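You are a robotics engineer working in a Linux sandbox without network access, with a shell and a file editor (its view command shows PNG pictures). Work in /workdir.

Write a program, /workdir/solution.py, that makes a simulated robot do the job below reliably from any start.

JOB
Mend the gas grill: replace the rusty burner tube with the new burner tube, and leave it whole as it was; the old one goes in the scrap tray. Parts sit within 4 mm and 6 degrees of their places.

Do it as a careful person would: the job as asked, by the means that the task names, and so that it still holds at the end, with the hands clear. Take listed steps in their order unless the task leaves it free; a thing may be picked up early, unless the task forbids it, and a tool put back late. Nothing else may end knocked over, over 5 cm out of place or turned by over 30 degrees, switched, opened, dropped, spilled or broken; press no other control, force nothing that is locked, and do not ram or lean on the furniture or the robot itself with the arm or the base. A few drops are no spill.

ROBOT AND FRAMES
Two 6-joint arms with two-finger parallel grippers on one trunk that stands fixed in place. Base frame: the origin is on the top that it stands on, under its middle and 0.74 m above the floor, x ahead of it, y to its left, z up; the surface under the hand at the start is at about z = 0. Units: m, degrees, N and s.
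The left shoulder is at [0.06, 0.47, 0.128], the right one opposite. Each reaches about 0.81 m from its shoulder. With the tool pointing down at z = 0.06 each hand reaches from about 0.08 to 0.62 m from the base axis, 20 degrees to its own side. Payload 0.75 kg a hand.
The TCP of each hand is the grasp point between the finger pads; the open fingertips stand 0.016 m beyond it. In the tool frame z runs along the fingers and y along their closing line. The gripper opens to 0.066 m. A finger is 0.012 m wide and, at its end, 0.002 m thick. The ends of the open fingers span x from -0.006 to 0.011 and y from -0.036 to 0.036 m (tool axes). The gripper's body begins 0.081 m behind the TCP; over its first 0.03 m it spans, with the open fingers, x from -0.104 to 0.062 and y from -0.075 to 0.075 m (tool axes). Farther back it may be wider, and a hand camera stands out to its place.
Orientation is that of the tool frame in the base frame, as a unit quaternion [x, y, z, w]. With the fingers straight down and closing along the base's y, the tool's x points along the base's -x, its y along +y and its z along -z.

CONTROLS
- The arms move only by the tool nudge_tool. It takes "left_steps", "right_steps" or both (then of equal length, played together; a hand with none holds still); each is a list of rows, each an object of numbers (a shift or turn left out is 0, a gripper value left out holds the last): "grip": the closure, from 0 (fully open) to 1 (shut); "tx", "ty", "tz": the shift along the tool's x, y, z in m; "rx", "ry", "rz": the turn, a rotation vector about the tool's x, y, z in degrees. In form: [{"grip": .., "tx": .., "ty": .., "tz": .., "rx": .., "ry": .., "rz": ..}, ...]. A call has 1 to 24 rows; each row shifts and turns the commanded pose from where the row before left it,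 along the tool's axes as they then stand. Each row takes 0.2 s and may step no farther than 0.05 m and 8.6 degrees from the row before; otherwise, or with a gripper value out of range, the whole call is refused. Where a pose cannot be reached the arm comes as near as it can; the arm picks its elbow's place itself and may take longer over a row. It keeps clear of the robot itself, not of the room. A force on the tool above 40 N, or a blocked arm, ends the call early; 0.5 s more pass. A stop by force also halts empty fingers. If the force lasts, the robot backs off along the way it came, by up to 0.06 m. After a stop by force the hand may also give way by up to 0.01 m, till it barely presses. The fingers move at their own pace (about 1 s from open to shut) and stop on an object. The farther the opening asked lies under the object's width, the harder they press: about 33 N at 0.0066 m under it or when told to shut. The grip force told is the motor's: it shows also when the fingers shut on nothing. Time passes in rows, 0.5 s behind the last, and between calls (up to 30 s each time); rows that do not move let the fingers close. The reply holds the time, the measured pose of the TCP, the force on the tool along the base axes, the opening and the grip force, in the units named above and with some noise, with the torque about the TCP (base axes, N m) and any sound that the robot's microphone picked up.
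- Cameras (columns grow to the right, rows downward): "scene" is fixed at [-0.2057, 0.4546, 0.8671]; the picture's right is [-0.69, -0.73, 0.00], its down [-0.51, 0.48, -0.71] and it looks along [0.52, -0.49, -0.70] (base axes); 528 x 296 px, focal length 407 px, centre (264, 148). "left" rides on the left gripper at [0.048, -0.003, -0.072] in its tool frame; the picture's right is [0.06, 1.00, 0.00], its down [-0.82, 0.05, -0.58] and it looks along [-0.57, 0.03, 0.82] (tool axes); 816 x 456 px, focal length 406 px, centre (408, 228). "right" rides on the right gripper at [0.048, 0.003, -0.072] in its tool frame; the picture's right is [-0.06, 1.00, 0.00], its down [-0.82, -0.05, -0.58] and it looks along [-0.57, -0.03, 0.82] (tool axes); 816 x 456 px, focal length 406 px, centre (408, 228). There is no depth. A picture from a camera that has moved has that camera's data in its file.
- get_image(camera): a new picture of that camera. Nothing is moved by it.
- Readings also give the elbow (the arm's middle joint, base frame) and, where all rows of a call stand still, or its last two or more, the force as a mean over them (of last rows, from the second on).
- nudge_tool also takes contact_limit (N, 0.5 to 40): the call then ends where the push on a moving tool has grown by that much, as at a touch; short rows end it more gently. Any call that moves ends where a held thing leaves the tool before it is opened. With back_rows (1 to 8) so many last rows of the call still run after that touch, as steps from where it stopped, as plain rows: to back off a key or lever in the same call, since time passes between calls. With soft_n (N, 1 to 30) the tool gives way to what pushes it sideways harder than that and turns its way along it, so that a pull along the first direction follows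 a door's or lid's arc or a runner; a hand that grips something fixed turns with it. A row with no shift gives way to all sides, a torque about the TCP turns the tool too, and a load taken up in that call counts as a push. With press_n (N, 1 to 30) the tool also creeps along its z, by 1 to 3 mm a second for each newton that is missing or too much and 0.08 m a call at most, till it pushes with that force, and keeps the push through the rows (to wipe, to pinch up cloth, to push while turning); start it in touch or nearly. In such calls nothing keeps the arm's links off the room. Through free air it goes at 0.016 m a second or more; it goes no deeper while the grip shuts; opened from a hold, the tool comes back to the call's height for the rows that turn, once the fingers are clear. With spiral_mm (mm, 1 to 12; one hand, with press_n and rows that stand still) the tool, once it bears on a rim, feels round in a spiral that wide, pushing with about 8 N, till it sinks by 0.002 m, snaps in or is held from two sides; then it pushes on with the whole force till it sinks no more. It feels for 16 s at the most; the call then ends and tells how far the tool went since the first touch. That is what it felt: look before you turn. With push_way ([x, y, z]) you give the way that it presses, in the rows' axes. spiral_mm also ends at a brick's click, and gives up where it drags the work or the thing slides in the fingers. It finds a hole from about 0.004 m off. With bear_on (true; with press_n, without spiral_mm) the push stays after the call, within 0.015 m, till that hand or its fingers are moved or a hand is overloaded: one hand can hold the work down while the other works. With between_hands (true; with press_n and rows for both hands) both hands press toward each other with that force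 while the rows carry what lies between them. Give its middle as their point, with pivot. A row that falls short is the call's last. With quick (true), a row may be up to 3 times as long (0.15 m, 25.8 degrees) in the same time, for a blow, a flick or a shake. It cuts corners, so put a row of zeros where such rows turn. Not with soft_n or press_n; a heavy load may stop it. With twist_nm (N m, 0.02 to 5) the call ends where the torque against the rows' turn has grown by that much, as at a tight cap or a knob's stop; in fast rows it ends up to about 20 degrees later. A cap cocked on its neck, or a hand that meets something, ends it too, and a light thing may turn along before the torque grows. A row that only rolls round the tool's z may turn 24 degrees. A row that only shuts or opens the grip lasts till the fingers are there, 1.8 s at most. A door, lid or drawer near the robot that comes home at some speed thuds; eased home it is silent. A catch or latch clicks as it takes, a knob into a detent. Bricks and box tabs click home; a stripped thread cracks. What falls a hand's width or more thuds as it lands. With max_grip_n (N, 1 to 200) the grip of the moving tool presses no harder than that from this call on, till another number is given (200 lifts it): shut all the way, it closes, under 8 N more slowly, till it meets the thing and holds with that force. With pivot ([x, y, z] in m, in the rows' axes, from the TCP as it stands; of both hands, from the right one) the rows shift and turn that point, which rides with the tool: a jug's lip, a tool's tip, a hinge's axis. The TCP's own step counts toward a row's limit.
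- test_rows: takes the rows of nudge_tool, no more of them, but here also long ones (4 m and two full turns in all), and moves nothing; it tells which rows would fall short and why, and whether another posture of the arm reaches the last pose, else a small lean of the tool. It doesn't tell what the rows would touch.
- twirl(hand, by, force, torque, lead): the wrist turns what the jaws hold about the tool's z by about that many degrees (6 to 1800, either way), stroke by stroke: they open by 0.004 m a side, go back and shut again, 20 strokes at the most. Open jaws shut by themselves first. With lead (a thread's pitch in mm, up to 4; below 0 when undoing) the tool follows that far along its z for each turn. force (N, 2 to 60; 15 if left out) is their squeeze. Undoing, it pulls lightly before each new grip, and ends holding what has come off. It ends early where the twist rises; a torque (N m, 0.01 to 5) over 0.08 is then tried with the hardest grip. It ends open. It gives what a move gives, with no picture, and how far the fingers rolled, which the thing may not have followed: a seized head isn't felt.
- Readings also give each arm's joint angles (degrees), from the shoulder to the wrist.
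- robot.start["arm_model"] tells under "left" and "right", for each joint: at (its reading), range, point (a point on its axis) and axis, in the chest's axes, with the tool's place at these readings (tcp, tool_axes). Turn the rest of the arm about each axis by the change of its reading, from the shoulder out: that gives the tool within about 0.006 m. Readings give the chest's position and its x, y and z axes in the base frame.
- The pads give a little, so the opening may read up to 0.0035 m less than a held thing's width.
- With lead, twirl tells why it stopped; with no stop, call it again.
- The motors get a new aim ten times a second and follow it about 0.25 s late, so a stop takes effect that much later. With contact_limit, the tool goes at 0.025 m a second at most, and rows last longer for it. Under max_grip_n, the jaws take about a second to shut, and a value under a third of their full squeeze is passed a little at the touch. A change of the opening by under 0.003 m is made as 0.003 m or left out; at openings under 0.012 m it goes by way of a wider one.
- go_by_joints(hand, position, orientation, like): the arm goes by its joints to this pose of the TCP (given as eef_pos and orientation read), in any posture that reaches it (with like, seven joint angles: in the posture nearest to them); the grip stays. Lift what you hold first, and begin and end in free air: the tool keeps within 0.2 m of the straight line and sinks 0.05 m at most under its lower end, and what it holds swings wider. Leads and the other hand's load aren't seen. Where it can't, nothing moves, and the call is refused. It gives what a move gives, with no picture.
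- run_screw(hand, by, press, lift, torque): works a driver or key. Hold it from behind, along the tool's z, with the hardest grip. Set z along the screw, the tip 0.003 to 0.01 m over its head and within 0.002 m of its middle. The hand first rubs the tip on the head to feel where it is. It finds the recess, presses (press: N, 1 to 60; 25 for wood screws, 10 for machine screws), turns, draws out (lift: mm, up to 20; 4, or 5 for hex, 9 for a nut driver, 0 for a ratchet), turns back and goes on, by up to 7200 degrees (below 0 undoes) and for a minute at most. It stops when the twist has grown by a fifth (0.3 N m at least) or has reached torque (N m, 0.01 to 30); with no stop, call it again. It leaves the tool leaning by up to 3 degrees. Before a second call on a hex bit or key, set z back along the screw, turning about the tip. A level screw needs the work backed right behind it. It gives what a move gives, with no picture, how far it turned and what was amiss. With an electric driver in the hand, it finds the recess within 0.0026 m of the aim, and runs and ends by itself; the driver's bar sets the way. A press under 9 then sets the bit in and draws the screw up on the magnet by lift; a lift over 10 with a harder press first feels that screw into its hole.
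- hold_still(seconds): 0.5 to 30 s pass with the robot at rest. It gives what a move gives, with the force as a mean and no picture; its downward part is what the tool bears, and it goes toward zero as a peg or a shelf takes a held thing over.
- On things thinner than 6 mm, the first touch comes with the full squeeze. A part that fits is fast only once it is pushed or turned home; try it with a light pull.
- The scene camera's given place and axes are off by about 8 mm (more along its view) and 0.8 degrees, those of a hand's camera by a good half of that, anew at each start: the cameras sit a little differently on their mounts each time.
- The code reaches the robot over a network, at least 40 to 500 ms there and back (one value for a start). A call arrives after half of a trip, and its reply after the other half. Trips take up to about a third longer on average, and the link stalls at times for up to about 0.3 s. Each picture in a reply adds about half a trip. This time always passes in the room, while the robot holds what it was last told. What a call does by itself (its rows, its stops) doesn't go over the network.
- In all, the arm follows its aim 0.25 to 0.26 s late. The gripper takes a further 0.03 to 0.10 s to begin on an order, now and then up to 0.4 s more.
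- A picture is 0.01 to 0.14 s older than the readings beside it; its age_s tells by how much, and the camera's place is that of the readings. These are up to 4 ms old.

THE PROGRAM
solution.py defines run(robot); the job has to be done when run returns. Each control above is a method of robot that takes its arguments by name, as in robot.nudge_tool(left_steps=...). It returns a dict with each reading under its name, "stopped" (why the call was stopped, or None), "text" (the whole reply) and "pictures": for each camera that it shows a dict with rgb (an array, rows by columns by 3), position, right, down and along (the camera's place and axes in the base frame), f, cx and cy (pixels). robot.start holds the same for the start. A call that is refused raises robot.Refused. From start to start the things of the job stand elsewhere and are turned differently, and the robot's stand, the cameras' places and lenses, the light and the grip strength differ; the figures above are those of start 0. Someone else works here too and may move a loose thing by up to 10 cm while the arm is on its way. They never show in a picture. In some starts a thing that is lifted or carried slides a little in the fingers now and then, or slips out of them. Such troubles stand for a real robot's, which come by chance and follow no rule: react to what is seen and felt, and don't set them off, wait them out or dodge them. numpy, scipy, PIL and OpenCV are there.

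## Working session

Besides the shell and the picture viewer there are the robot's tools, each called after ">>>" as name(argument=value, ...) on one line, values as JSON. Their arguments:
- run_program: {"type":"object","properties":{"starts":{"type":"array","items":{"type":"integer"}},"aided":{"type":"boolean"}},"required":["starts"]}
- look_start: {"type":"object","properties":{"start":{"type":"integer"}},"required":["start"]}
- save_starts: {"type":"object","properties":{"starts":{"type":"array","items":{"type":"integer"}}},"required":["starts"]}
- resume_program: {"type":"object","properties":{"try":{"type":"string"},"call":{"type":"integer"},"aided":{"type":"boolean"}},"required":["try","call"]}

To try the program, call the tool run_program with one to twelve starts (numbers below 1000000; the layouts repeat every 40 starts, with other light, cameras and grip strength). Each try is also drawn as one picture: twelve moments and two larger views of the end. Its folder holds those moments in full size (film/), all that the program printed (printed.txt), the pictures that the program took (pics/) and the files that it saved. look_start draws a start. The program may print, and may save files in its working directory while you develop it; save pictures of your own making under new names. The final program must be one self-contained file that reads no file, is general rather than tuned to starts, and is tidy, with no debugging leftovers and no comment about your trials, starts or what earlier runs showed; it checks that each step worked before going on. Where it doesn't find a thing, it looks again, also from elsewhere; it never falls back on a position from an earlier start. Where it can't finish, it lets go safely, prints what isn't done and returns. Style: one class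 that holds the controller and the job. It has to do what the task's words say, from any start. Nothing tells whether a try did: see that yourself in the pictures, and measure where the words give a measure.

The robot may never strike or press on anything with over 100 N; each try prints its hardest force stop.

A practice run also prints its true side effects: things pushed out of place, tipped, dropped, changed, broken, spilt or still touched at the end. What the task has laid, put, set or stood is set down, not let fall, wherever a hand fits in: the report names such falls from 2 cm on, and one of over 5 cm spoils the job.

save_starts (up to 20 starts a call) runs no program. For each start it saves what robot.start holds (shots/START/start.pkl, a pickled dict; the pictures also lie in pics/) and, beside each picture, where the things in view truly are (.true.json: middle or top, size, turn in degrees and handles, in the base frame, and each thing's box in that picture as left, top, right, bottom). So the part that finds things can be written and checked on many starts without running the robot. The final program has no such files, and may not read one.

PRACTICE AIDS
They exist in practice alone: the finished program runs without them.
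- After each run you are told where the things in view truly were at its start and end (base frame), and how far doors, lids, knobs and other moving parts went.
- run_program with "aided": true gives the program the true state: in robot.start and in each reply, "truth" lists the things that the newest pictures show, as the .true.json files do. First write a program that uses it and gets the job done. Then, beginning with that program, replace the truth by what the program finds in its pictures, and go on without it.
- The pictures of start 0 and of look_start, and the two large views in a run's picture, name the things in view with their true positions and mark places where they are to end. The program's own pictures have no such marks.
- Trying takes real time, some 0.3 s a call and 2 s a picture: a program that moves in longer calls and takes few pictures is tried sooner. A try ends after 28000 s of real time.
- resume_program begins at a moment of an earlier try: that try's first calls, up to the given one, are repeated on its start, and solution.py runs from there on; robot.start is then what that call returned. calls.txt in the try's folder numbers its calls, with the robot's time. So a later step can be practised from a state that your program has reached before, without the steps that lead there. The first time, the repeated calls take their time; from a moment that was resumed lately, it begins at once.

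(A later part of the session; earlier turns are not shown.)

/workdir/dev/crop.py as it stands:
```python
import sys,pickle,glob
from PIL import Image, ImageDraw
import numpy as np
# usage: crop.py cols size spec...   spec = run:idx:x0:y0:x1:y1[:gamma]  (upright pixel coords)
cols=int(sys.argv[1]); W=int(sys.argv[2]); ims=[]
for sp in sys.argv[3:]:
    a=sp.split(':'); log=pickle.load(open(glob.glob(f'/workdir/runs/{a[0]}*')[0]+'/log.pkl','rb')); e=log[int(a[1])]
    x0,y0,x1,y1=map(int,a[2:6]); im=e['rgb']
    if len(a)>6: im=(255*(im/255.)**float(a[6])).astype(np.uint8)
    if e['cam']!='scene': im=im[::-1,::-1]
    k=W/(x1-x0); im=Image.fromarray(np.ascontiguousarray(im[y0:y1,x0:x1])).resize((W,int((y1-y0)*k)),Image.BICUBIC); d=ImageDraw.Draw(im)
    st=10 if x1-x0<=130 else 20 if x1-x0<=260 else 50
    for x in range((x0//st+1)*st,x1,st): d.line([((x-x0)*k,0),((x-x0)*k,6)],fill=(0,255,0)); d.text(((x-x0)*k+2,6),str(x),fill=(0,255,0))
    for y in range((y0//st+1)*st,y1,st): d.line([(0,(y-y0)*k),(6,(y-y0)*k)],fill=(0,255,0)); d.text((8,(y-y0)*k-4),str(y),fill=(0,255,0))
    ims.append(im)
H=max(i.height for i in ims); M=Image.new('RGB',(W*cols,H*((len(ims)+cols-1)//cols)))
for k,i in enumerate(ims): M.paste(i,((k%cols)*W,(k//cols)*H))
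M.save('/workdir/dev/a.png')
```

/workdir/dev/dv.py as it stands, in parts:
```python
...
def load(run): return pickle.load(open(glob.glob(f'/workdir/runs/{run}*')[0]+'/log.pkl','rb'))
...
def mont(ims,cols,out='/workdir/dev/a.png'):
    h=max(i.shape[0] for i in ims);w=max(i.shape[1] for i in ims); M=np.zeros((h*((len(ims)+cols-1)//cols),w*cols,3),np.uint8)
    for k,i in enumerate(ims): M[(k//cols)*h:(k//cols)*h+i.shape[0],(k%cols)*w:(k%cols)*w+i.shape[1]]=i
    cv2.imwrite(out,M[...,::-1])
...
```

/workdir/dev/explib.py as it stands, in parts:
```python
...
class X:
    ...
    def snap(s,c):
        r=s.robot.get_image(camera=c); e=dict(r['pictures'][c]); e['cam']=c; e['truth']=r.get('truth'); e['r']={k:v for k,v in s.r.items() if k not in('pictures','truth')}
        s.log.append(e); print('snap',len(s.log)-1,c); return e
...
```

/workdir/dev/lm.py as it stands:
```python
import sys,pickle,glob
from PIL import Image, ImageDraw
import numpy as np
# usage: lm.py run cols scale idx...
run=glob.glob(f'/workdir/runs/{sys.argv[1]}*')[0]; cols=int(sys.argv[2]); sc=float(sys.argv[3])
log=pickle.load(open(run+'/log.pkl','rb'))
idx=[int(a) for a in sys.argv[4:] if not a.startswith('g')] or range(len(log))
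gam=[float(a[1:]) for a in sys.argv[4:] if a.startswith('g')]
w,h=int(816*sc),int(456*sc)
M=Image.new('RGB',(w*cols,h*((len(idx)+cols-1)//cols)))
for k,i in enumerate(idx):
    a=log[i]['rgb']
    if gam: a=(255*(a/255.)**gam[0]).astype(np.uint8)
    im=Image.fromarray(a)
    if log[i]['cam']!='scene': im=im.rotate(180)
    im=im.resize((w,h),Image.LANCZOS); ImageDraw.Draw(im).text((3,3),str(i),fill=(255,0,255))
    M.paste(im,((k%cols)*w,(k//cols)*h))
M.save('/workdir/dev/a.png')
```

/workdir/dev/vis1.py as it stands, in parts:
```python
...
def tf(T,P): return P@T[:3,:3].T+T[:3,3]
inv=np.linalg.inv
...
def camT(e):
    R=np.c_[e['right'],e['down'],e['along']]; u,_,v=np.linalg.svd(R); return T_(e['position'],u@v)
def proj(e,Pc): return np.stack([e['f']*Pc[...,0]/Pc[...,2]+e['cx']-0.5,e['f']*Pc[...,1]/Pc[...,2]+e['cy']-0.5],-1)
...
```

View /workdir/dev/a.png

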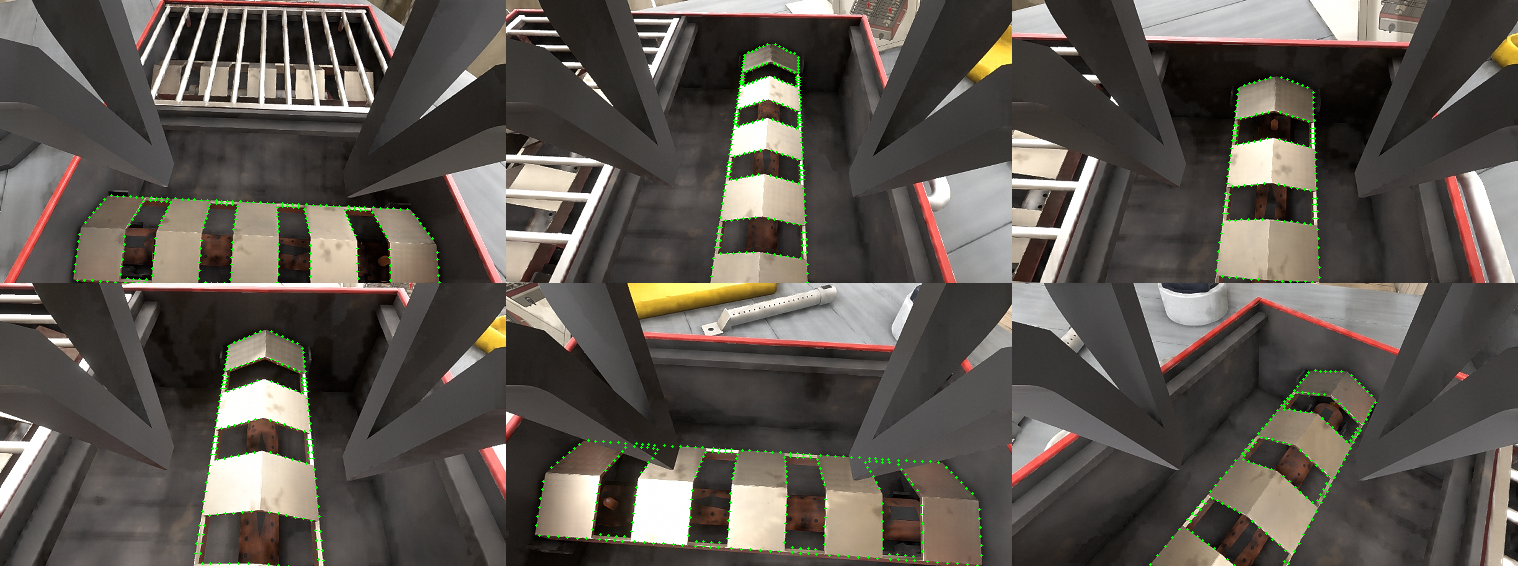

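```bash
cd /workdir/dev; cat > top.py <<'E'
from dv import *
import sys
ims=[]
for s in map(int,sys.argv[1:]):
    st=pickle.load(open(f'../shots/{s}/start.pkl','rb')); e=dict(st['pictures']['scene'])
    xs=np.arange(1.1,-0.4,-0.004); ys=np.arange(1.0,-1.0,-0.004); X_,Y_=np.meshgrid(xs,ys,indexing='ij')
    P=tf(inv(camT(e)),np.stack([X_,Y_,0*X_],-1)); uv=proj(e,P).astype(np.float32); uv[P[...,2]<0.05]=-9
    im=cv2.remap(e['rgb'],uv,None,cv2.INTER_LINEAR).copy()
    for x in np.arange(-0.2,1.01,0.2):
        for y in np.arange(-0.8,0.81,0.2): cv2.circle(im,(int((1.0-y)/0.004),int((1.1-x)/0.004)),2 if abs(x)+abs(y)>0.01 else 4,(0,255,0),-1)
    cv2.putText(im,str(s),(5,20),0,0.7,(255,0,255),2); ims.append(im)
mont(ims,3)
E
python top.py 1 4 9 22 29 35
```

```text
(no output)
```

View /workdir/dev/a.png

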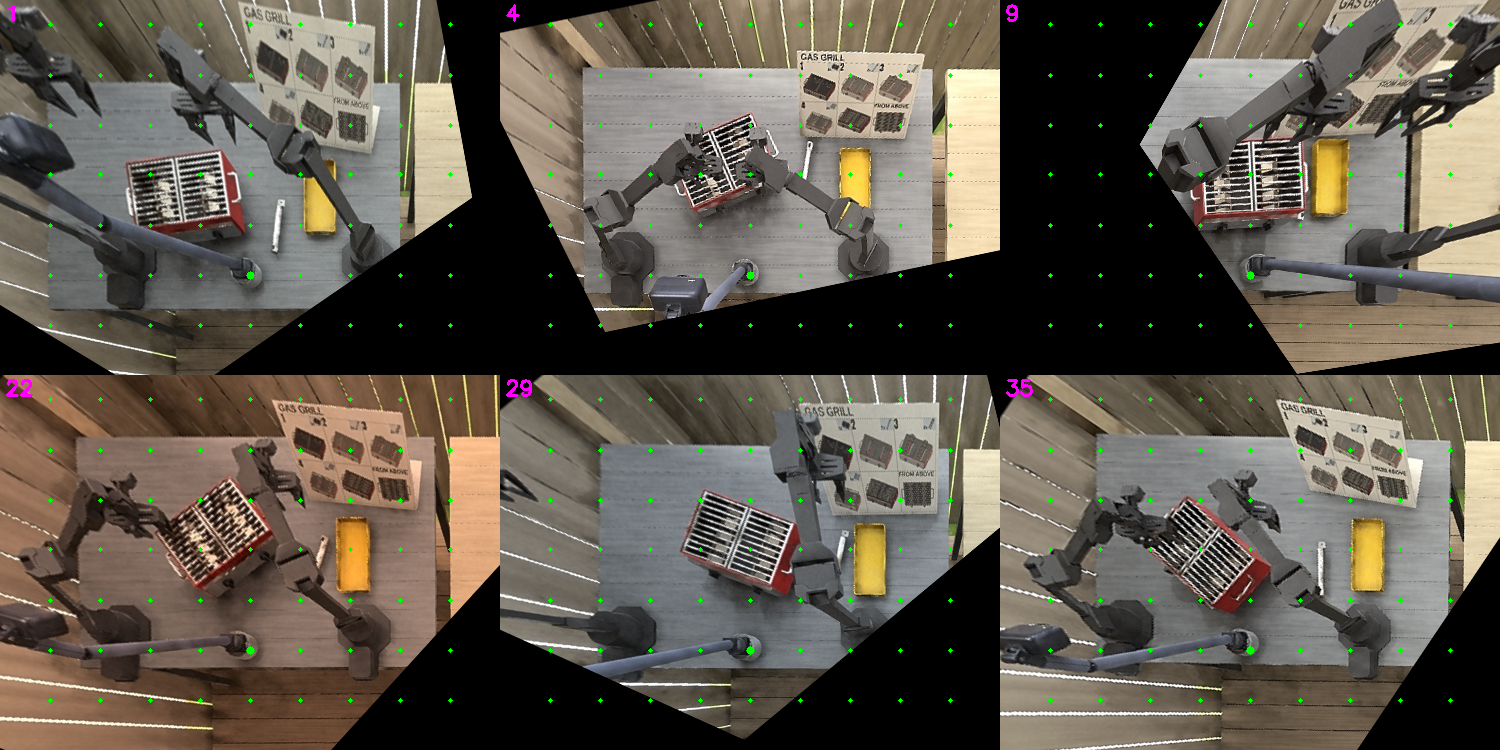

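```bash
cd /workdir; python dev/crop.py 2 790 008:13:0:0:408:400:0.6 008:17:100:0:508:400:0.6; python - <<'E'
import pickle,numpy as np
st=pickle.load(open('shots/3/start.pkl','rb'))
np.set_printoptions(suppress=True,precision=4,linewidth=200)
for h in('left','right'):
    for k,v in st['arm_model'][h].items(): print(h,k,np.array(v).round(4).tolist())
    print(st[h+'_eef_pos'],st[h+'_orientation'],st[h+'_joint angles'])
E
```

```text
left at [60.97, 22.02, 0.0, 49.44, 0.13, 109.53, 60.65]
left range [[-175.0, 175.0], [-104.0, 70.0], [0.0, 0.0], [2.0, 178.0], [-175.0, 175.0], [-105.0, 126.0], [-175.0, 175.0]]
left point [[0.06, 0.47, -0.048], [0.06, 0.47, 0.0], [0.06, 0.47, 0.0], [0.1414, 0.3234, 0.2558], [0.2334, 0.1576, 0.3194], [0.2794, 0.0747, 0.3512], [0.2783, 0.0761, 0.2465]]
left axis [[0.0, 0.0, -1.0], [0.8744, 0.4853, 0.0], [0.0, 0.0, 0.0], [0.8744, 0.4853, 0.0], [-0.4601, 0.829, -0.318], [0.8747, 0.4846, -0.0022], [0.0103, -0.0141, 0.9998]]Traceback (most recent call last):
  File "<stdin>", line 5, in <module>
numpy._core._exceptions._UFuncOutputCastingError: Cannot cast ufunc 'multiply' output from dtype('float64') to dtype('bool') with casting rule 'same_kind'
```

View /workdir/dev/a.png

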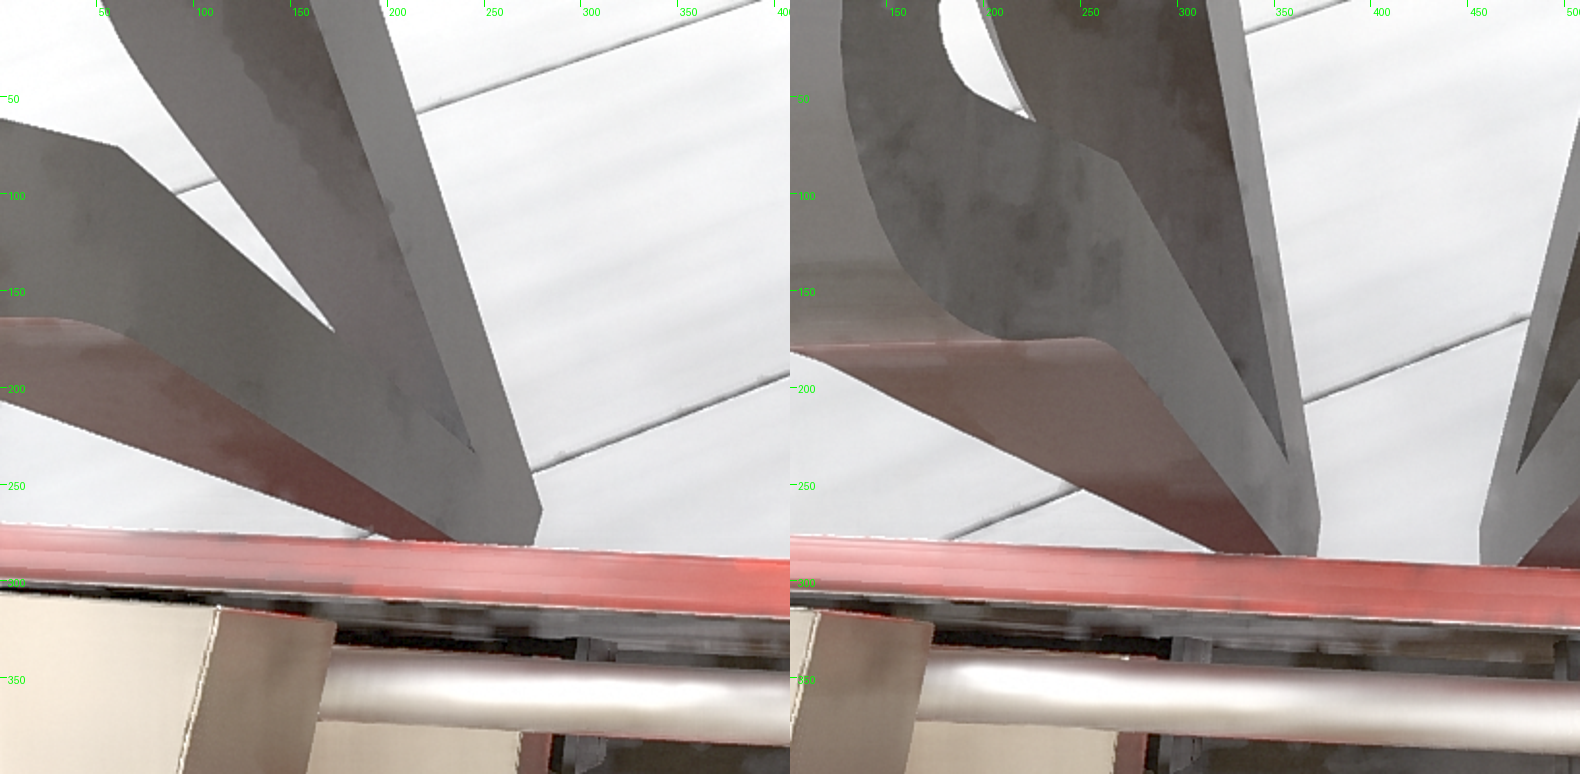

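```bash
mkdir -p /workdir/src && cd /workdir/src && cat > 00_head.py <<'E'
"""Replace the rusty burner tube of a gas grill with two arms and their hand cameras.

Poses are 4 x 4 matrices in the base frame, lengths are metres, angles are degrees.
"""
from types import SimpleNamespace

import cv2
import numpy as np
from numpy.linalg import inv, norm
from scipy.optimize import least_squares
from scipy.spatial.transform import Rotation

HANDS = ("left", "right")


# ---------------------------------------------------------------- geometry

def shift(x=0.0, y=0.0, z=0.0):
    """A translation; the arguments may be arrays."""
    x, y, z = np.broadcast_arrays(x, y, z)
    pose = np.tile(np.eye(4), x.shape + (1, 1))
    pose[..., :3, 3] = np.stack([x, y, z], -1)
    return pose


def turn(axis, angle):
    """A rotation about "x", "y" or "z"; the angle may be an array."""
    angle = np.radians(angle)
    i, j = {"x": (1, 2), "y": (2, 0), "z": (0, 1)}[axis]
    pose = np.tile(np.eye(4), np.shape(angle) + (1, 1))
    pose[..., i, i] = pose[..., j, j] = np.cos(angle)
    pose[..., j, i] = np.sin(angle)
    pose[..., i, j] = -np.sin(angle)
    return pose


def from_vector(v):
    """The pose with translation v[:3] and rotation vector v[3:] in radians."""
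    pose = shift(*v[:3])
    pose[:3, :3] = cv2.Rodrigues(np.array(v[3:], float))[0]
    return pose


def to_vector(pose):
    return np.r_[pose[:3, 3], Rotation.from_matrix(pose[:3, :3]).as_rotvec()]


def apply(pose, points):
    return points @ np.swapaxes(pose[..., :3, :3], -1, -2) + pose[..., None, :3, 3]


def gap(a, b):
    """Distance and angle between two poses."""
    v = to_vector(inv(a) @ b)
    return norm(v[:3]), np.degrees(norm(v[3:]))


def yaw_of(pose):
    return np.degrees(np.arctan2(pose[1, 0], pose[0, 0]))


def tilt_of(pose):
    return np.degrees(np.arccos(np.clip(pose[2, 2], -1, 1)))


def flat(x, y, yaw, z=0.0):
    return shift(x, y, z) @ turn("z", yaw)


def raised(pose, dz):
    return shift(z=dz) @ pose


def pointing_down(yaw, pitch=0.0, roll=0.0):
    """Tool axes that face the direction yaw; pitch swings the fingertips forward."""
    return turn("z", yaw) @ turn("y", -pitch) @ turn("x", roll) @ turn("y", 180)


# ---------------------------------------------------------------- the arms

SHOULDER = {"left": np.array([0.06, 0.47, 0.128]), "right": np.array([0.06, -0.47, 0.128])}
UPPER_ARM = (0.05955, 0.3)
FOREARM = 0.3
WRIST_TO_TCP = 0.2
JOINT_LOW = np.array([-170, -100, 24.5, -120, 12, -170])
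JOINT_HIGH = np.array([170, 67, 165, 120, 123, 170])
FULL_OPENING = 0.066


def forward(hand, q):
    """Pose of the TCP for joint angles q[..., 6]."""
    q = np.moveaxis(np.asarray(q, float), -1, 0)
    return (shift(*SHOULDER[hand]) @ turn("z", -q[0]) @ turn("y", q[1])
            @ shift(UPPER_ARM[0], 0, UPPER_ARM[1]) @ turn("y", q[2]) @ shift(z=FOREARM)
            @ turn("z", -q[3]) @ turn("y", q[4]) @ turn("z", -q[5]) @ shift(z=WRIST_TO_TCP))


def inverse(hand, pose):
    """Elbow-up joint angles for TCP poses; out of reach, the elbow comes out straight."""
    wrist = pose[..., :3, 3] - WRIST_TO_TCP * pose[..., :3, 2] - SHOULDER[hand]
    waist = -np.arctan2(wrist[..., 1], wrist[..., 0])
    upper, crank = np.hypot(*UPPER_ARM), np.arctan2(*UPPER_ARM)
    bend = np.arccos(np.clip(((wrist ** 2).sum(-1) - upper ** 2 - FOREARM ** 2)
                             / (2 * upper * FOREARM), -1, 1))
    lean = (np.arctan2(np.hypot(wrist[..., 0], wrist[..., 1]), wrist[..., 2])
            - np.arctan2(FOREARM * np.sin(bend), upper + FOREARM * np.cos(bend)))
    m = turn("y", -np.degrees(lean + bend)) @ turn("z", np.degrees(waist)) @ pose
    return np.degrees(np.stack([
        waist, lean - crank, bend + crank, -np.arctan2(m[..., 1, 2], m[..., 0, 2]),
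        np.arccos(np.clip(m[..., 2, 2], -1, 1)), -np.arctan2(m[..., 2, 1], -m[..., 2, 0])], -1))


def read_pose(reply, hand):
    pose = shift(*reply[hand + "_eef_pos"])
    pose[:3, :3] = Rotation.from_quat(reply[hand + "_orientation"]).as_matrix()
    return pose


E
cd /workdir; cat > dev/e6.py <<'E'
import pickle
class X:
    def __init__(s,robot):
        s.robot=robot; s.r=robot.start; s.cmd={h:read_pose(s.r,h) for h in HANDS}; s.log=[]
    def q(s,h): return inverse(h,read_pose(s.r,h))
    def qj(s,h): return np.array(s.r[h+'_joint angles'])[[0,1,3,4,5,6]]
    def go(s,qs,hold=0,step=3):
        n=int(max(np.ceil(np.abs(q-inverse(h,s.cmd[h])).max()/step) for h,q in qs.items())); rows={}
        for h,q in qs.items():
            q0=inverse(h,s.cmd[h]); rows[h]=[]
            for T in forward(h,q0+np.outer(np.arange(1,n+1)/n,q-q0)):
                v=to_vector(inv(s.cmd[h])@T); v[3:]=np.degrees(v[3:]); rows[h].append(dict(zip(('tx','ty','tz','rx','ry','rz'),map(float,v)))); s.cmd[h]=T
            rows[h]+=[{}]*hold
        for k in range(0,n+hold,24):
            s.r=s.robot.nudge_tool(**{h+'_steps':rows[h][k:k+24] for h in qs})
            if s.r['stopped'] or 'short' in s.r['text']: print(s.r['text'])
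    def lag(s,h): return s.qj(h)-inverse(h,s.cmd[h])
    def snap(s,c):
        r=s.robot.get_image(camera=c); e=dict(r['pictures'][c]); e['cam']=c; e['truth']=r.get('truth'); e['r']={k:v for k,v in s.r.items() if k not in('pictures','truth')}
        s.log.append(e)
def run(robot):
    np.set_printoptions(suppress=True,precision=2,linewidth=200)
    x=X(robot)
    for h in HANDS: print(h,x.q(h)-x.qj(h))
    def at(h,az,r,z,pitch=0,yaw=0): return inverse(h,flat(*SHOULDER[h][:2],az)@shift(r,0,z)@pointing_down(yaw,pitch))
    x.go({h:np.r_[x.q(h)[0],at(h,0,0.24,0.28)[1:]] for h in HANDS})
    x.go({h:at(h,0,0.24,0.28) for h in HANDS}); x.snap('scene'); x.snap('left'); x.snap('right')
    def test(h,q,name):
        x.go({h:q-2}); x.go({h:q},1); a=x.lag(h); x.r=robot.hold_still(seconds=4); a2=x.lag(h)
        x.go({h:q+2}); x.go({h:q},1); b=x.lag(h); x.r=robot.hold_still(seconds=4); b2=x.lag(h)
        print(h,name,'q',q.round(),'sag',(a+b)/2,'band',(b-a)/2,'creep',(a2-a-b2+b)/2,'fk',(x.q(h)-x.qj(h)))
    for h,sg in(('left',-1),('right',1)):
        test(h,at(h,0,0.24,0.28),'home')
        test(h,at(h,0,0.24,0.12),'low')
        x.go({h:at(h,0,0.22,0.13,-10)})
        for g in(0,0.3,0.6,0.9,0):
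            x.r=robot.nudge_tool(**{h+'_steps':[dict(grip=g)]}); x.snap(h)
        x.go({h:at(h,0,0.24,0.26)}); x.go({h:at(h,sg*58,0.24,0.26)})
        test(h,at(h,sg*58,0.38,0.22),'mid'); x.snap(h)
        test(h,at(h,sg*58,0.50,0.20),'far'); x.snap(h)
        test(h,at(h,sg*58,0.50,0.20,0,sg*-90),'far90'); x.snap(h)
        test(h,at(h,sg*58,0.62,0.20,30),'far30'); x.snap(h)
        x.go({h:at(h,sg*58,0.24,0.28)}); x.go({h:at(h,0,0.24,0.28)})
    pickle.dump(x.log,open('log.pkl','wb'))
E
cat src/00_head.py dev/e6.py > solution.py
```

```text
(no output)
```

>>> run_program(starts=[3,22,7], aided=true)

```text
start 3: the program ran to its end; ended at 266 s after 119 calls; force stops 0; side effects: none; picture: runs/010_start3/film.png
truly, at the start (base frame, m): gas grill middle [0.227, 0.067, 0.064], turned -89.0 degrees; burner tube middle [0.248, 0.151, 0.058], turned -89.0 degrees; heat shield middle [0.244, 0.151, 0.088], turned -89.0 degrees; grill grate middle [0.244, 0.151, 0.116], turned -89.0 degrees; burner tube middle [0.505, -0.117, 0.013], turned 39.0 degrees; heat shield middle [0.247, -0.017, 0.088], turned -89.0 degrees; grill grate middle [0.247, -0.017, 0.116], turned -89.0 degrees; rusty burner tube middle [0.251, -0.017, 0.058], turned -89.0 degrees; scrap tray top [0.351, -0.357, 0.004], turned 99.0 degrees; scrap tray middle [0.351, -0.357, 0.014], turned 99.0 degrees
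truly, at the end (base frame, m): gas grill middle [0.227, 0.067, 0.064], turned -89.0 degrees; burner tube middle [0.248, 0.151, 0.058], turned -89.0 degrees; heat shield middle [0.244, 0.151, 0.088], turned -89.0 degrees; grill grate middle [0.244, 0.151, 0.116], turned -89.0 degrees; burner tube middle [0.505, -0.117, 0.013], turned 39.0 degrees; heat shield middle [0.247, -0.017, 0.088], turned -89.0 degrees; grill grate middle [0.247, -0.017, 0.116], turned -89.0 degrees; rusty burner tube middle [0.251, -0.017, 0.058], turned -89.0 degrees; scrap tray top [0.351, -0.357, 0.004], turned 99.0 degrees; scrap tray middle [0.351, -0.357, 0.014], turned 99.0 degrees; leaflet middle [0.624, -0.461, 0.133], turned -91.0 degrees
[-1.25 -0.25  0.89  1.05 -0.23 -1.  ] band [0.05 0.55 0.45 0.25 0.1  0.1 ] creep [0.   0.05 0.2  0.05 0.05 0.05] fk [ 0.09 -0.   -0.04 -0.06  0.01  0.08]
left low q [ -0. -18. 130.  -0.  68.  -0.] sag [-0.7   0.02  0.43  1.    0.1  -1.05] band [ 0.    0.35  0.5   0.2   0.3  -0.05] creep [0.   0.   0.15 0.   0.   0.05] fk [-0.11 -0.1  -0.04  0.01  0.03  0.05]
left mid q [58.  4. 87. -0. 89. -0.] sag [-0.2  -0.19  0.68  0.   -0.19 -0.3 ] band [ 0.2   0.55  0.85  0.2  -0.1   0.2 ] creep [0.05 0.1  0.15 0.   0.05 0.  ] fk [ 0.01 -0.07 -0.06  0.05 -0.    0.  ]
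left far q [58. 30. 51. -0. 98.  0.] sag [-0.4   0.41 -0.1   0.2   0.09 -0.3 ] band [-0.1  0.8  0.4  0.   0.2  0.1] creep [0.  0.1 0.2 0.  0.  0. ] fk [ 0.01 -0.08 -0.01  0.   -0.08 -0.06]
left far90 q [58. 30. 51. -0. 98. 90.] sag [-0.3  -0.34  1.35  0.15 -0.86 -0.2 ] band [ 0.    0.85 -0.05  0.15  0.05  0.3 ] creep [0.   0.1  0.05 0.   0.   0.  ] fk [ 0.06 -0.05  0.02 -0.08 -0.07  0.1 ]
left far30 q [58. 35. 48. -0. 67.  0.] sag [-0.15  0.83 -0.41  0.15  0.53  0.05] band [-0.15  1.05  0.2   0.15  0.2   0.25] creep [-0.05  0.15  0.1   0.    0.1   0.  ] fk [-0.06  0.01  0.    0.06 -0.   -0.02]
right home q [ -0. -22. 102.  -0. 100.  -0.] sag [-0.95 -0.    0.64  1.1  -0.28 -0.75] band [-0.35  0.4   0.4  -0.1   0.15 -0.35] creep [-0.2   0.05  0.1   0.    0.05 -0.1 ] fk [ 2.06  0.02 -0.08 -2.03 -0.    1.8 ]
right low q [ -0. -18. 130.  -0.  68.  -0.] sag [-0.2  -0.13  0.33  0.9   0.05 -0.65] band [-0.4   0.4   0.4  -0.2   0.15 -0.35] creep [0.  0.1 0.1 0.  0.  0. ] fk [ 1.13 -0.01 -0.08 -1.43  0.01  1.91]
right mid q [-58.   4.  87.   0.  89.   0.] sag [115.85   0.26  -0.32  -0.1    0.11  -0.1 ] band [-0.05  0.6   0.25 -0.2   0.2  -0.2 ] creep [ 0.    0.05  0.15 -0.05  0.05  0.  ] fk [-115.55   -0.06    0.05    0.43   -0.01    0.54]
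right far q [-58.  30.  51.   0.  98.  -0.] sag [115.95   0.26   0.15  -0.1    0.04  -0.15] band [ 0.15  0.85  0.35 -0.1   0.25 -0.15] creep [0.   0.1  0.25 0.   0.   0.  ] fk [-116.17   -0.06    0.07    0.4    -0.07    0.56]
right far90 q [-58.  30.  51.   0.  98. -90.] sag [115.95   0.61  -0.4   -0.05   0.34 179.7 ] band [-0.05  0.8   0.4  -0.15  0.25 -0.4 ] creep [0.   0.05 0.15 0.   0.   0.  ] fk [-115.84   -0.06   -0.01    0.43   -0.03 -178.79]
right far30 q [-58.  35.  48.   0.  67.  -0.] sag [116.1    1.58  -2.01  -0.1    1.38  -0.2 ] band [ 0.2   0.7   0.1  -0.2   0.05  0.  ] creep [ 0.05  0.05  0.2   0.   -0.05  0.  ] fk [-116.44   -0.06    0.11    0.6    -0.1     0.34]

start 22: the program ran to its end; ended at 249 s after 119 calls; force stops 0; side effects: none; picture: runs/010_start22/film.png
truly, at the start (base frame, m): gas grill middle [0.369, 0.016, 0.064], turned -53.0 degrees; burner tube middle [0.336, 0.096, 0.058], turned -53.0 degrees; heat shield middle [0.333, 0.094, 0.088], turned -53.0 degrees; grill grate middle [0.333, 0.094, 0.116], turned -53.0 degrees; burner tube middle [0.318, -0.297, 0.013], turned 75.0 degrees; heat shield middle [0.433, -0.041, 0.088], turned -53.0 degrees; grill grate middle [0.433, -0.041, 0.116], turned -53.0 degrees; rusty burner tube middle [0.436, -0.039, 0.058], turned -53.0 degrees; scrap tray top [0.35, -0.435, 0.004], turned -90.0 degrees; scrap tray middle [0.35, -0.435, 0.014], turned -90.0 degrees; leaflet middle [0.648, -0.483, 0.133], turned -96.0 degrees
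truly, at the end (base frame, m): gas grill middle [0.369, 0.016, 0.064], turned -53.0 degrees; burner tube middle [0.336, 0.096, 0.058], turned -53.0 degrees; heat shield middle [0.333, 0.094, 0.088], turned -53.0 degrees; grill grate middle [0.333, 0.094, 0.116], turned -53.0 degrees; burner tube middle [0.318, -0.297, 0.013], turned 75.0 degrees; heat shield middle [0.433, -0.041, 0.088], turned -53.0 degrees; grill grate middle [0.433, -0.041, 0.116], turned -53.0 degrees; rusty burner tube middle [0.436, -0.039, 0.058], turned -53.0 degrees; scrap tray top [0.35, -0.435, 0.004], turned -90.0 degrees; scrap tray middle [0.35, -0.435, 0.014], turned -90.0 degrees; leaflet middle [0.648, -0.483, 0.133], turned -96.0 degrees
] sag [-1.6  -0.35  0.99  1.2  -0.23 -1.35] band [0.2  0.65 0.15 0.   0.5  0.35] creep [0.05 0.05 0.2  0.   0.1  0.  ] fk [ 0.17  0.01 -0.05 -0.06  0.02  0.09]
left low q [ -0. -18. 130.  -0.  68.  -0.] sag [-0.3   0.37  0.63  1.05 -0.6  -0.7 ] band [0.4  0.3  0.7  0.05 0.1  0.5 ] creep [0.   0.05 0.2  0.   0.   0.  ] fk [-0.05 -0.02  0.    0.02 -0.03 -0.07]
left mid q [58.  4. 87. -0. 89. -0.] sag [-0.4   0.01 -0.07  0.05  0.06 -0.25] band [-0.1   0.85  0.1   0.05  0.45 -0.05] creep [0.   0.1  0.05 0.   0.15 0.  ] fk [ 0.02  0.03  0.01 -0.01 -0.01  0.03]
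left far q [58. 30. 51. -0. 98.  0.] sag [-0.2  -0.09  1.05 -0.05 -0.66 -0.15] band [0.   0.8  0.55 0.15 0.15 0.25] creep [0.   0.15 0.15 0.   0.05 0.  ] fk [-0.04  0.05 -0.12  0.01  0.05  0.03]
left far90 q [58. 30. 51. -0. 98. 90.] sag [-0.35 -0.14  1.05  0.1  -0.41 -0.3 ] band [0.05 0.75 0.45 0.2  0.3  0.2 ] creep [0.  0.1 0.2 0.  0.1 0. ] fk [-0.02 -0.01 -0.04 -0.13  0.03  0.1 ]
left far30 q [58. 35. 48. -0. 67.  0.] sag [-0.25 -0.22  0.84  0.15  0.13 -0.3 ] band [-0.25  0.7   0.35  0.35  0.2  -0.  ] creep [0.   0.05 0.15 0.05 0.   0.  ] fk [ 0.01 -0.07  0.11 -0.01 -0.09  0.  ]
right home q [ -0. -22. 102.  -0. 100.  -0.] sag [-0.5  -0.1  -0.01  0.3   0.07 -0.4 ] band [-0.2   0.5   0.15 -0.2   0.3  -0.2 ] creep [ 0.    0.05  0.1  -0.05  0.05  0.  ] fk [ 1.46 -0.07 -0.03 -0.43 -0.02  1.21]
right low q [ -0. -18. 130.  -0.  68.  -0.] sag [ 0.05  0.67 -0.47  0.3  -0.35 -0.2 ] band [-0.35  0.6   0.1  -0.1   0.45 -0.3 ] creep [-0.1   0.1   0.1   0.    0.05 -0.1 ] fk [ 0.63 -0.05 -0.03 -0.44 -0.03  1.15]
right mid q [-58.   4.  87.   0.  89.   0.] sag [116.1    0.86   0.18  -0.65  -0.39  -0.05] band [ 0.1   0.7   0.55 -0.25 -0.1  -0.05] creep [0.05 0.15 0.1  0.   0.05 0.  ] fk [-116.41    0.05   -0.08    1.76    0.06    0.17]
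right far q [-58.  30.  51.   0.  98.  -0.] sag [116.     0.61   0.25  -0.7   -0.16  -0.25] band [-0.1   0.6   0.65 -0.1  -0.05 -0.25] creep [0.   0.15 0.   0.   0.15 0.  ] fk [-115.81   -0.08   -0.01    1.67    0.01    1.01]
right far90 q [-58.  30.  51.   0.  98. -90.] sag [116.1    0.31   1.    -0.5   -0.46 179.9 ] band [ 0.2   1.    0.   -0.3   0.35  0.  ] creep [ 0.    0.25  0.   -0.15  0.25  0.  ] fk [-116.59    0.04   -0.17    1.23    0.1  -179.8 ]
right far30 q [-58.  35.  48.   0.  67.  -0.] sag [116.     1.08  -0.11  -0.35   0.48  -0.35] band [ 0.1   1.   -0.2  -0.15  0.35 -0.05] creep [ 0.    0.35 -0.25 -0.1   0.35  0.  ] fk [-116.14   -0.17    0.22    0.57   -0.17    0.83]

start 7: the program ran to its end; ended at 294 s after 120 calls; force stops 0; side effects: none; picture: runs/010_start7/film.png
truly, at the start (base frame, m): gas grill middle [0.388, 0.238, 0.064], turned -43.0 degrees; burner tube middle [0.341, 0.311, 0.058], turned -43.0 degrees; heat shield middle [0.338, 0.308, 0.088], turned -43.0 degrees; grill grate middle [0.338, 0.308, 0.116], turned -43.0 degrees; burner tube middle [0.302, -0.115, 0.013], turned 113.0 degrees; heat shield middle [0.462, 0.195, 0.088], turned -43.0 degrees; grill grate middle [0.462, 0.195, 0.116], turned -43.0 degrees; rusty burner tube middle [0.465, 0.198, 0.058], turned -43.0 degrees; scrap tray top [0.35, -0.285, 0.004], turned -90.0 degrees; scrap tray middle [0.35, -0.285, 0.014], turned -90.0 degrees; leaflet middle [0.638, -0.255, 0.133], turned -88.0 degrees
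truly, at the end (base frame, m): gas grill middle [0.388, 0.238, 0.064], turned -43.0 degrees; heat shield middle [0.338, 0.308, 0.088], turned -43.0 degrees; grill grate middle [0.338, 0.308, 0.116], turned -43.0 degrees; burner tube middle [0.302, -0.115, 0.013], turned 113.0 degrees; heat shield middle [0.462, 0.195, 0.088], turned -43.0 degrees; grill grate middle [0.462, 0.195, 0.116], turned -43.0 degrees; scrap tray top [0.35, -0.285, 0.004], turned -90.0 degrees; scrap tray middle [0.35, -0.285, 0.014], turned -90.0 degrees; leaflet middle [0.638, -0.255, 0.133], turned -88.0 degrees
[-0.65 -0.05  0.24  0.8   0.07 -0.5 ] band [0.35 0.45 0.5  0.1  0.   0.4 ] creep [0.05 0.1  0.15 0.   0.05 0.05] fk [-0.1   0.04 -0.13  0.02  0.11 -0.04]
left low q [ -0. -18. 130.  -0.  68.  -0.] sag [-0.15  0.07  0.23  0.7  -0.05 -0.5 ] band [0.15 0.3  0.4  0.3  0.15 0.1 ] creep [0.   0.05 0.1  0.15 0.05 0.05] fk [ 0.07  0.03 -0.08 -0.06  0.05  0.08]
left mid q [58.  4. 87. -0. 89. -0.] sag [-0.05  0.16 -0.02 -0.15  0.21  0.  ] band [-0.05  0.7   0.15  0.25  0.4  -0.1 ] creep [0.   0.2  0.05 0.1  0.2  0.  ] fk [ 0.08 -0.06 -0.03 -0.07 -0.03  0.08]
left far q [58. 30. 51. -0. 98.  0.] sag [ 0.1   0.26  0.15 -0.05  0.04  0.05] band [-0.1   0.85  0.05  0.05  0.35  0.15] creep [0.   0.25 0.1  0.   0.2  0.15] fk [-0.05  0.02  0.05  0.06 -0.08  0.02]
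left far90 q [58. 30. 51. -0. 98. 90.] sag [-0.1   0.76 -0.45 -0.25  0.39 -0.2 ] band [-0.2   0.75  0.15  0.25  0.5   0.2 ] creep [0.   0.1  0.1  0.15 0.1  0.15] fk [-0.07 -0.   -0.15  0.07  0.16  0.05]
left far30 q [58. 35. 48. -0. 67.  0.] sag [-0.2   0.83 -0.46 -0.1   0.73 -0.15] band [0.   0.75 0.35 0.1  0.   0.15] creep [0.   0.05 0.15 0.   0.   0.  ] fk [ 0.01 -0.12  0.12  0.05 -0.09 -0.03]
right home q [ -0. -22. 102.  -0. 100.  -0.] sag [-0.85 -0.4   1.09  1.   -0.18 -0.6 ] band [-0.05  0.3   0.65 -0.1   0.15 -0.1 ] creep [0.   0.05 0.2  0.   0.1  0.  ] fk [ 1.78  0.07 -0.1  -1.81  0.1   1.44]
right low q [ -0. -18. 130.  -0.  68.  -0.] sag [-0.7  -0.13  0.78  1.2  -0.15 -0.95] band [ 0.1   0.3   0.65 -0.2   0.15  0.15] creep [ 0.    0.15  0.15 -0.05  0.15 -0.1 ] fk [ 1.2  -0.08 -0.01 -1.98 -0.05  1.55]
right mid q [-58.   4.  87.   0.  89.   0.] sag [115.8   -0.09   0.73   0.25  -0.54  -0.2 ] band [-0.1   0.75  0.3  -0.05  0.25 -0.2 ] creep [-0.05  0.1   0.15  0.    0.05 -0.1 ] fk [-115.53    0.02   -0.03   -0.39   -0.02    0.72]
right far q [-58.  30.  51.   0.  98.  -0.] sag [115.9    0.61  -0.45   0.25   0.09  -0.05] band [ 0.1   0.9   0.25 -0.15  0.   -0.25] creep [ 0.05  0.1   0.1  -0.05  0.05 -0.05] fk [-115.8     0.07   -0.2    -0.35    0.15    0.33]
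right far90 q [-58.  30.  51.   0.  98. -90.] sag [115.7    0.41   0.05   0.4    0.19 179.7 ] band [ 0.    0.8   0.55 -0.1   0.2  -0.3 ] creep [0.   0.15 0.15 0.   0.05 0.  ] fk [-115.43    0.07   -0.07   -0.62    0.06 -178.75]
right far30 q [-58.  35.  48.   0.  67.  -0.] sag [115.85   1.78  -2.31   0.1    1.53  -0.15] band [ 0.05  0.9   0.3   0.    0.2  -0.35] creep [0.05 0.15 0.1  0.   0.   0.  ] fk [-115.8    -0.06    0.12   -0.16   -0.2     0.87]
```

```bash
cd /workdir; grep -h -i -o ".\{60\}short.\{120\}" runs/00*/printed.txt | head -3; cat > dev/e7.py <<'E'
import pickle
BAND=np.array([0.2,0.6,0.35,0.15,0.2,0.15])
class X:
    def __init__(s,robot):
        s.robot=robot; s.r=robot.start; s.log=[]; s.hold=1; s.k=1
    def q(s,h): return inverse(h,read_pose(s.r,h))
    def follow(s,h,path):
        q=s.q(h); side=np.zeros(6); aims=[q]; last=q.copy()
        for p in path:
            mv=np.abs(p-last)>0.05
            side=np.where(mv,np.sign(p-last),side); last=np.where(mv,p,last)
            aims.append(p+side*BAND*s.k)
        aims+=[aims[-1]]*s.hold+[path[-1]]
        T=forward(h,np.array(aims)); rows=[]
        for a,b in zip(T,T[1:]):
            v=to_vector(inv(a)@b); v[3:]=np.degrees(v[3:]); rows.append(dict(zip(('tx','ty','tz','rx','ry','rz'),map(float,v))))
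        for k in range(0,len(rows),24):
            s.r=s.robot.nudge_tool(**{h+'_steps':rows[k:k+24]})
            if s.r['stopped'] or 'short' in s.r['text']: print(s.r['text'])
    def swing(s,h,q):
        q0=s.q(h); n=int(np.ceil(np.abs(q-q0).max()/2.5))+1; t=np.sin(np.arange(1,n+1)/n*np.pi/2)**2
        s.follow(h,q0+np.outer(t,q-q0))
    def line(s,h,T,step=0.005):
        A=read_pose(s.r,h); v=to_vector(inv(A)@T); n=int(np.ceil(max(norm(v[:3])/step,np.degrees(norm(v[3:]))/3)))
        s.follow(h,inverse(h,np.array([A@from_vector(v*k/n) for k in range(1,n+1)])))
        M=read_pose(s.r,h); return np.r_[(M[:3,3]-T[:3,3])*1e3,gap(M,T)[1]]
def run(robot):
    np.set_printoptions(suppress=True,precision=1,linewidth=220,floatmode='fixed')
    x=X(robot); rs=np.random.default_rng(0)
    def at(h,az,r,z,pitch=0,yaw=0): return flat(*SHOULDER[h][:2],az)@shift(r,0,z)@pointing_down(yaw,pitch)
    for h in HANDS:
        x.swing(h,np.r_[x.q(h)[0],inverse(h,at(h,0,0.24,0.28))[1:]]); x.swing(h,inverse(h,at(h,0,0.24,0.28)))
    h='left'
    for r,k,hold in((0.35,1,1),(0.54,1,1),(0.54,1,2),(0.54,0.5,1)):
        x.k=k; x.hold=hold
        T=at(h,-5,r,0.15,0,40); x.swing(h,inverse(h,T)); print('r',r,k,hold)
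        print(' settle',*[x.line(h,T) for i in range(5)])
        print(' down',*[x.line(h,raised(T,-0.012*i)) for i in range(1,7)])
        T=raised(T,-0.072)
        for j in range(3):
            T=shift(*rs.normal(size=2)*0.002)@T; print(' side',*[x.line(h,T) for i in range(4)])
        print(' up',*[x.line(h,raised(T,0.008*i)) for i in range(1,6)])
E
cat src/00_head.py dev/e7.py > solution.py; python dev/lm.py 010_start3 3 0.5 0 3 5 6 14 19
```

```text
(no output)
```

>>> run_program(starts=[3], aided=true)

```text
start 3: the program ran to its end; ended at 212 s after 123 calls; force stops 0; side effects: none; picture: runs/011_start3/film.png
truly, at the start (base frame, m): gas grill middle [0.227, 0.067, 0.064], turned -89.0 degrees; burner tube middle [0.248, 0.151, 0.058], turned -89.0 degrees; heat shield middle [0.244, 0.151, 0.088], turned -89.0 degrees; grill grate middle [0.244, 0.151, 0.116], turned -89.0 degrees; burner tube middle [0.505, -0.117, 0.013], turned 39.0 degrees; heat shield middle [0.247, -0.017, 0.088], turned -89.0 degrees; grill grate middle [0.247, -0.017, 0.116], turned -89.0 degrees; rusty burner tube middle [0.251, -0.017, 0.058], turned -89.0 degrees; scrap tray top [0.351, -0.357, 0.004], turned 99.0 degrees; scrap tray middle [0.351, -0.357, 0.014], turned 99.0 degrees
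truly, at the end (base frame, m): gas grill middle [0.227, 0.067, 0.064], turned -89.0 degrees; burner tube middle [0.248, 0.151, 0.058], turned -89.0 degrees; heat shield middle [0.244, 0.151, 0.088], turned -89.0 degrees; grill grate middle [0.244, 0.151, 0.116], turned -89.0 degrees; burner tube middle [0.505, -0.117, 0.013], turned 39.0 degrees; heat shield middle [0.247, -0.017, 0.088], turned -89.0 degrees; grill grate middle [0.247, -0.017, 0.116], turned -89.0 degrees; rusty burner tube middle [0.251, -0.017, 0.058], turned -89.0 degrees; scrap tray top [0.351, -0.357, 0.004], turned 99.0 degrees; scrap tray middle [0.351, -0.357, 0.014], turned 99.0 degrees; leaflet middle [0.624, -0.461, 0.133], turned -91.0 degrees
 [-0.5  0.2  0.1  0.2]
 down [ 0.8 -0.6  0.3  0.2] [ 0.4 -0.4  0.2  0.2] [-0.5  0.4 -1.0  0.3] [ 0.3 -0.5  0.7  0.3] [-0.1  0.4  0.1  0.2] [-1.1  0.0  0.2  0.2]
 side [-0.1 -1.1 -0.8  0.4] [1.4 0.7 0.1 0.6] [-1.1 -0.3 -0.5  0.4] [ 0.1  0.8 -0.4  0.2]
 side [-1.2  0.6 -0.2  0.3] [-0.2 -0.2  0.1  0.3] [ 0.4 -0.4  1.2  0.2] [ 1.9 -0.5  0.8  0.6]
 side [ 0.9  0.2 -0.4  0.4] [-0.7  0.0  0.3  0.4] [-1.5  0.3 -0.6  0.7] [ 1.0 -0.2 -0.5  0.3]
 up [-1.7  0.7 -0.8  0.4] [ 0.5 -0.3 -1.1  0.3] [ 0.6 -0.4  0.7  0.3] [ 1.0 -0.3  0.3  0.3] [-2.2  0.9 -0.6  0.2]
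r 0.54 1 1
 settle [ 1.6  1.1 -6.8  0.5] [-1.2 -0.4  0.2  0.4] [ 1.6  0.7 -1.1  0.4] [-0.1 -0.7  1.4  0.0] [-0.6  1.4 -1.7  0.2]
 down [ 0.4 -1.1  3.5  0.4] [-1.2  1.6 -1.4  0.4] [ 1.0 -0.6  3.7  0.3] [ 0.2 -0.0 -1.9  0.2] [-0.9  0.5  0.0  0.0] [1.0 0.4 5.5 0.3]
 side [ 0.7 -0.4  0.6  0.5] [-0.3 -0.3 -1.2  0.3] [ 0.2 -0.3 -1.4  0.1] [-1.5 -0.5 -2.8  0.5]
 side [ 0.8  1.0 -3.5  0.2] [-0.5 -0.7  0.9  0.5] [-0.7 -0.1 -2.4  0.0] [ 0.4 -0.6  3.7  0.1]
 side [ 0.1 -0.3 -2.7  0.0] [0.8 0.3 1.7 0.2] [-1.0  0.6 -1.7  0.5] [0.8 0.6 3.5 0.2]
 up [ 0.4 -0.4 -2.0  0.3] [-0.4  0.2 -0.7  0.2] [-1.1 -0.3  0.9  0.2] [0.0 0.8 2.1 0.3] [ 0.3 -0.2  2.8  0.4]
r 0.54 1 2
 settle [-0.3  0.5 -3.0  0.5] [-0.0 -1.2  0.4  0.2] [-0.5  0.8  0.8  0.2] [-1.0 -0.2  0.9  0.3] [ 0.2 -0.3  1.3  0.2]
 down [-0.0  0.5 -0.9  0.5] [ 0.3  0.3 -1.4  0.4] [1.3 0.1 4.1 0.3] [0.5 0.1 0.7 0.1] [-0.1 -0.0  1.0  0.1] [-1.1  0.4  0.6  0.1]
 side [ 0.6  1.0 -4.6  0.5] [-0.5 -0.4 -1.8  0.2] [-0.5 -0.5  0.4  0.2] [-0.2 -0.2  0.2  0.1]
 side [ 0.2 -0.4  0.5  0.5] [-0.4  0.4  3.6  0.2] [-0.4 -0.7  0.2  0.3] [0.3 0.4 1.8 0.1]
 side [2.2 1.0 0.2 0.5] [-1.2 -0.8 -2.0  0.3] [0.9 1.5 0.2 0.3] [ 0.2 -1.8 -1.1  0.1]
 up [-0.2  0.2 -0.9  0.5] [-1.1 -0.5 -2.4  0.2] [ 0.8  0.4 -0.3  0.2] [ 0.8 -0.0  1.4  0.2] [-1.7 -0.3 -1.2  0.6]
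r 0.54 0.5 1
 settle [-0.5 -0.5  1.1  0.4] [-0.3 -0.3 -0.3  0.3] [ 0.4  0.5 -0.9  0.1] [ 1.4  1.2 -2.3  0.3] [-0.2  0.2 -2.4  0.4]
 down [ 0.9 -0.1 -0.3  0.2] [-0.7  1.3 -6.4  0.5] [-0.5 -0.5  0.6  0.3] [ 0.3 -1.2  6.9  0.7] [0.3 0.2 6.6 0.6] [-0.8 -0.0 -1.1  0.3]
 side [-1.4 -0.2 -1.3  0.3] [ 1.3 -0.3  0.5  0.1] [-0.2 -0.5 -4.2  0.3] [ 1.3  1.1 -1.9  0.2]
 side [-0.4 -0.3 -3.8  0.4] [-1.7 -0.2 -1.0  0.3] [-0.2 -0.3  2.5  0.2] [ 1.5 -0.3  2.4  0.6]
 side [-0.5  0.7  0.2  0.4] [ 0.7  0.1 -1.5  0.4] [-0.2  0.2 -1.2  0.2] [ 0.1 -0.2 -0.8  0.1]
 up [-1.8  0.3  0.1  0.5] [1.7 0.2 1.4 0.4] [-0.3 -0.1 -1.0  0.3] [-1.9 -0.2 -3.8  0.6] [ 0.3 -0.3  0.2  0.0]
```

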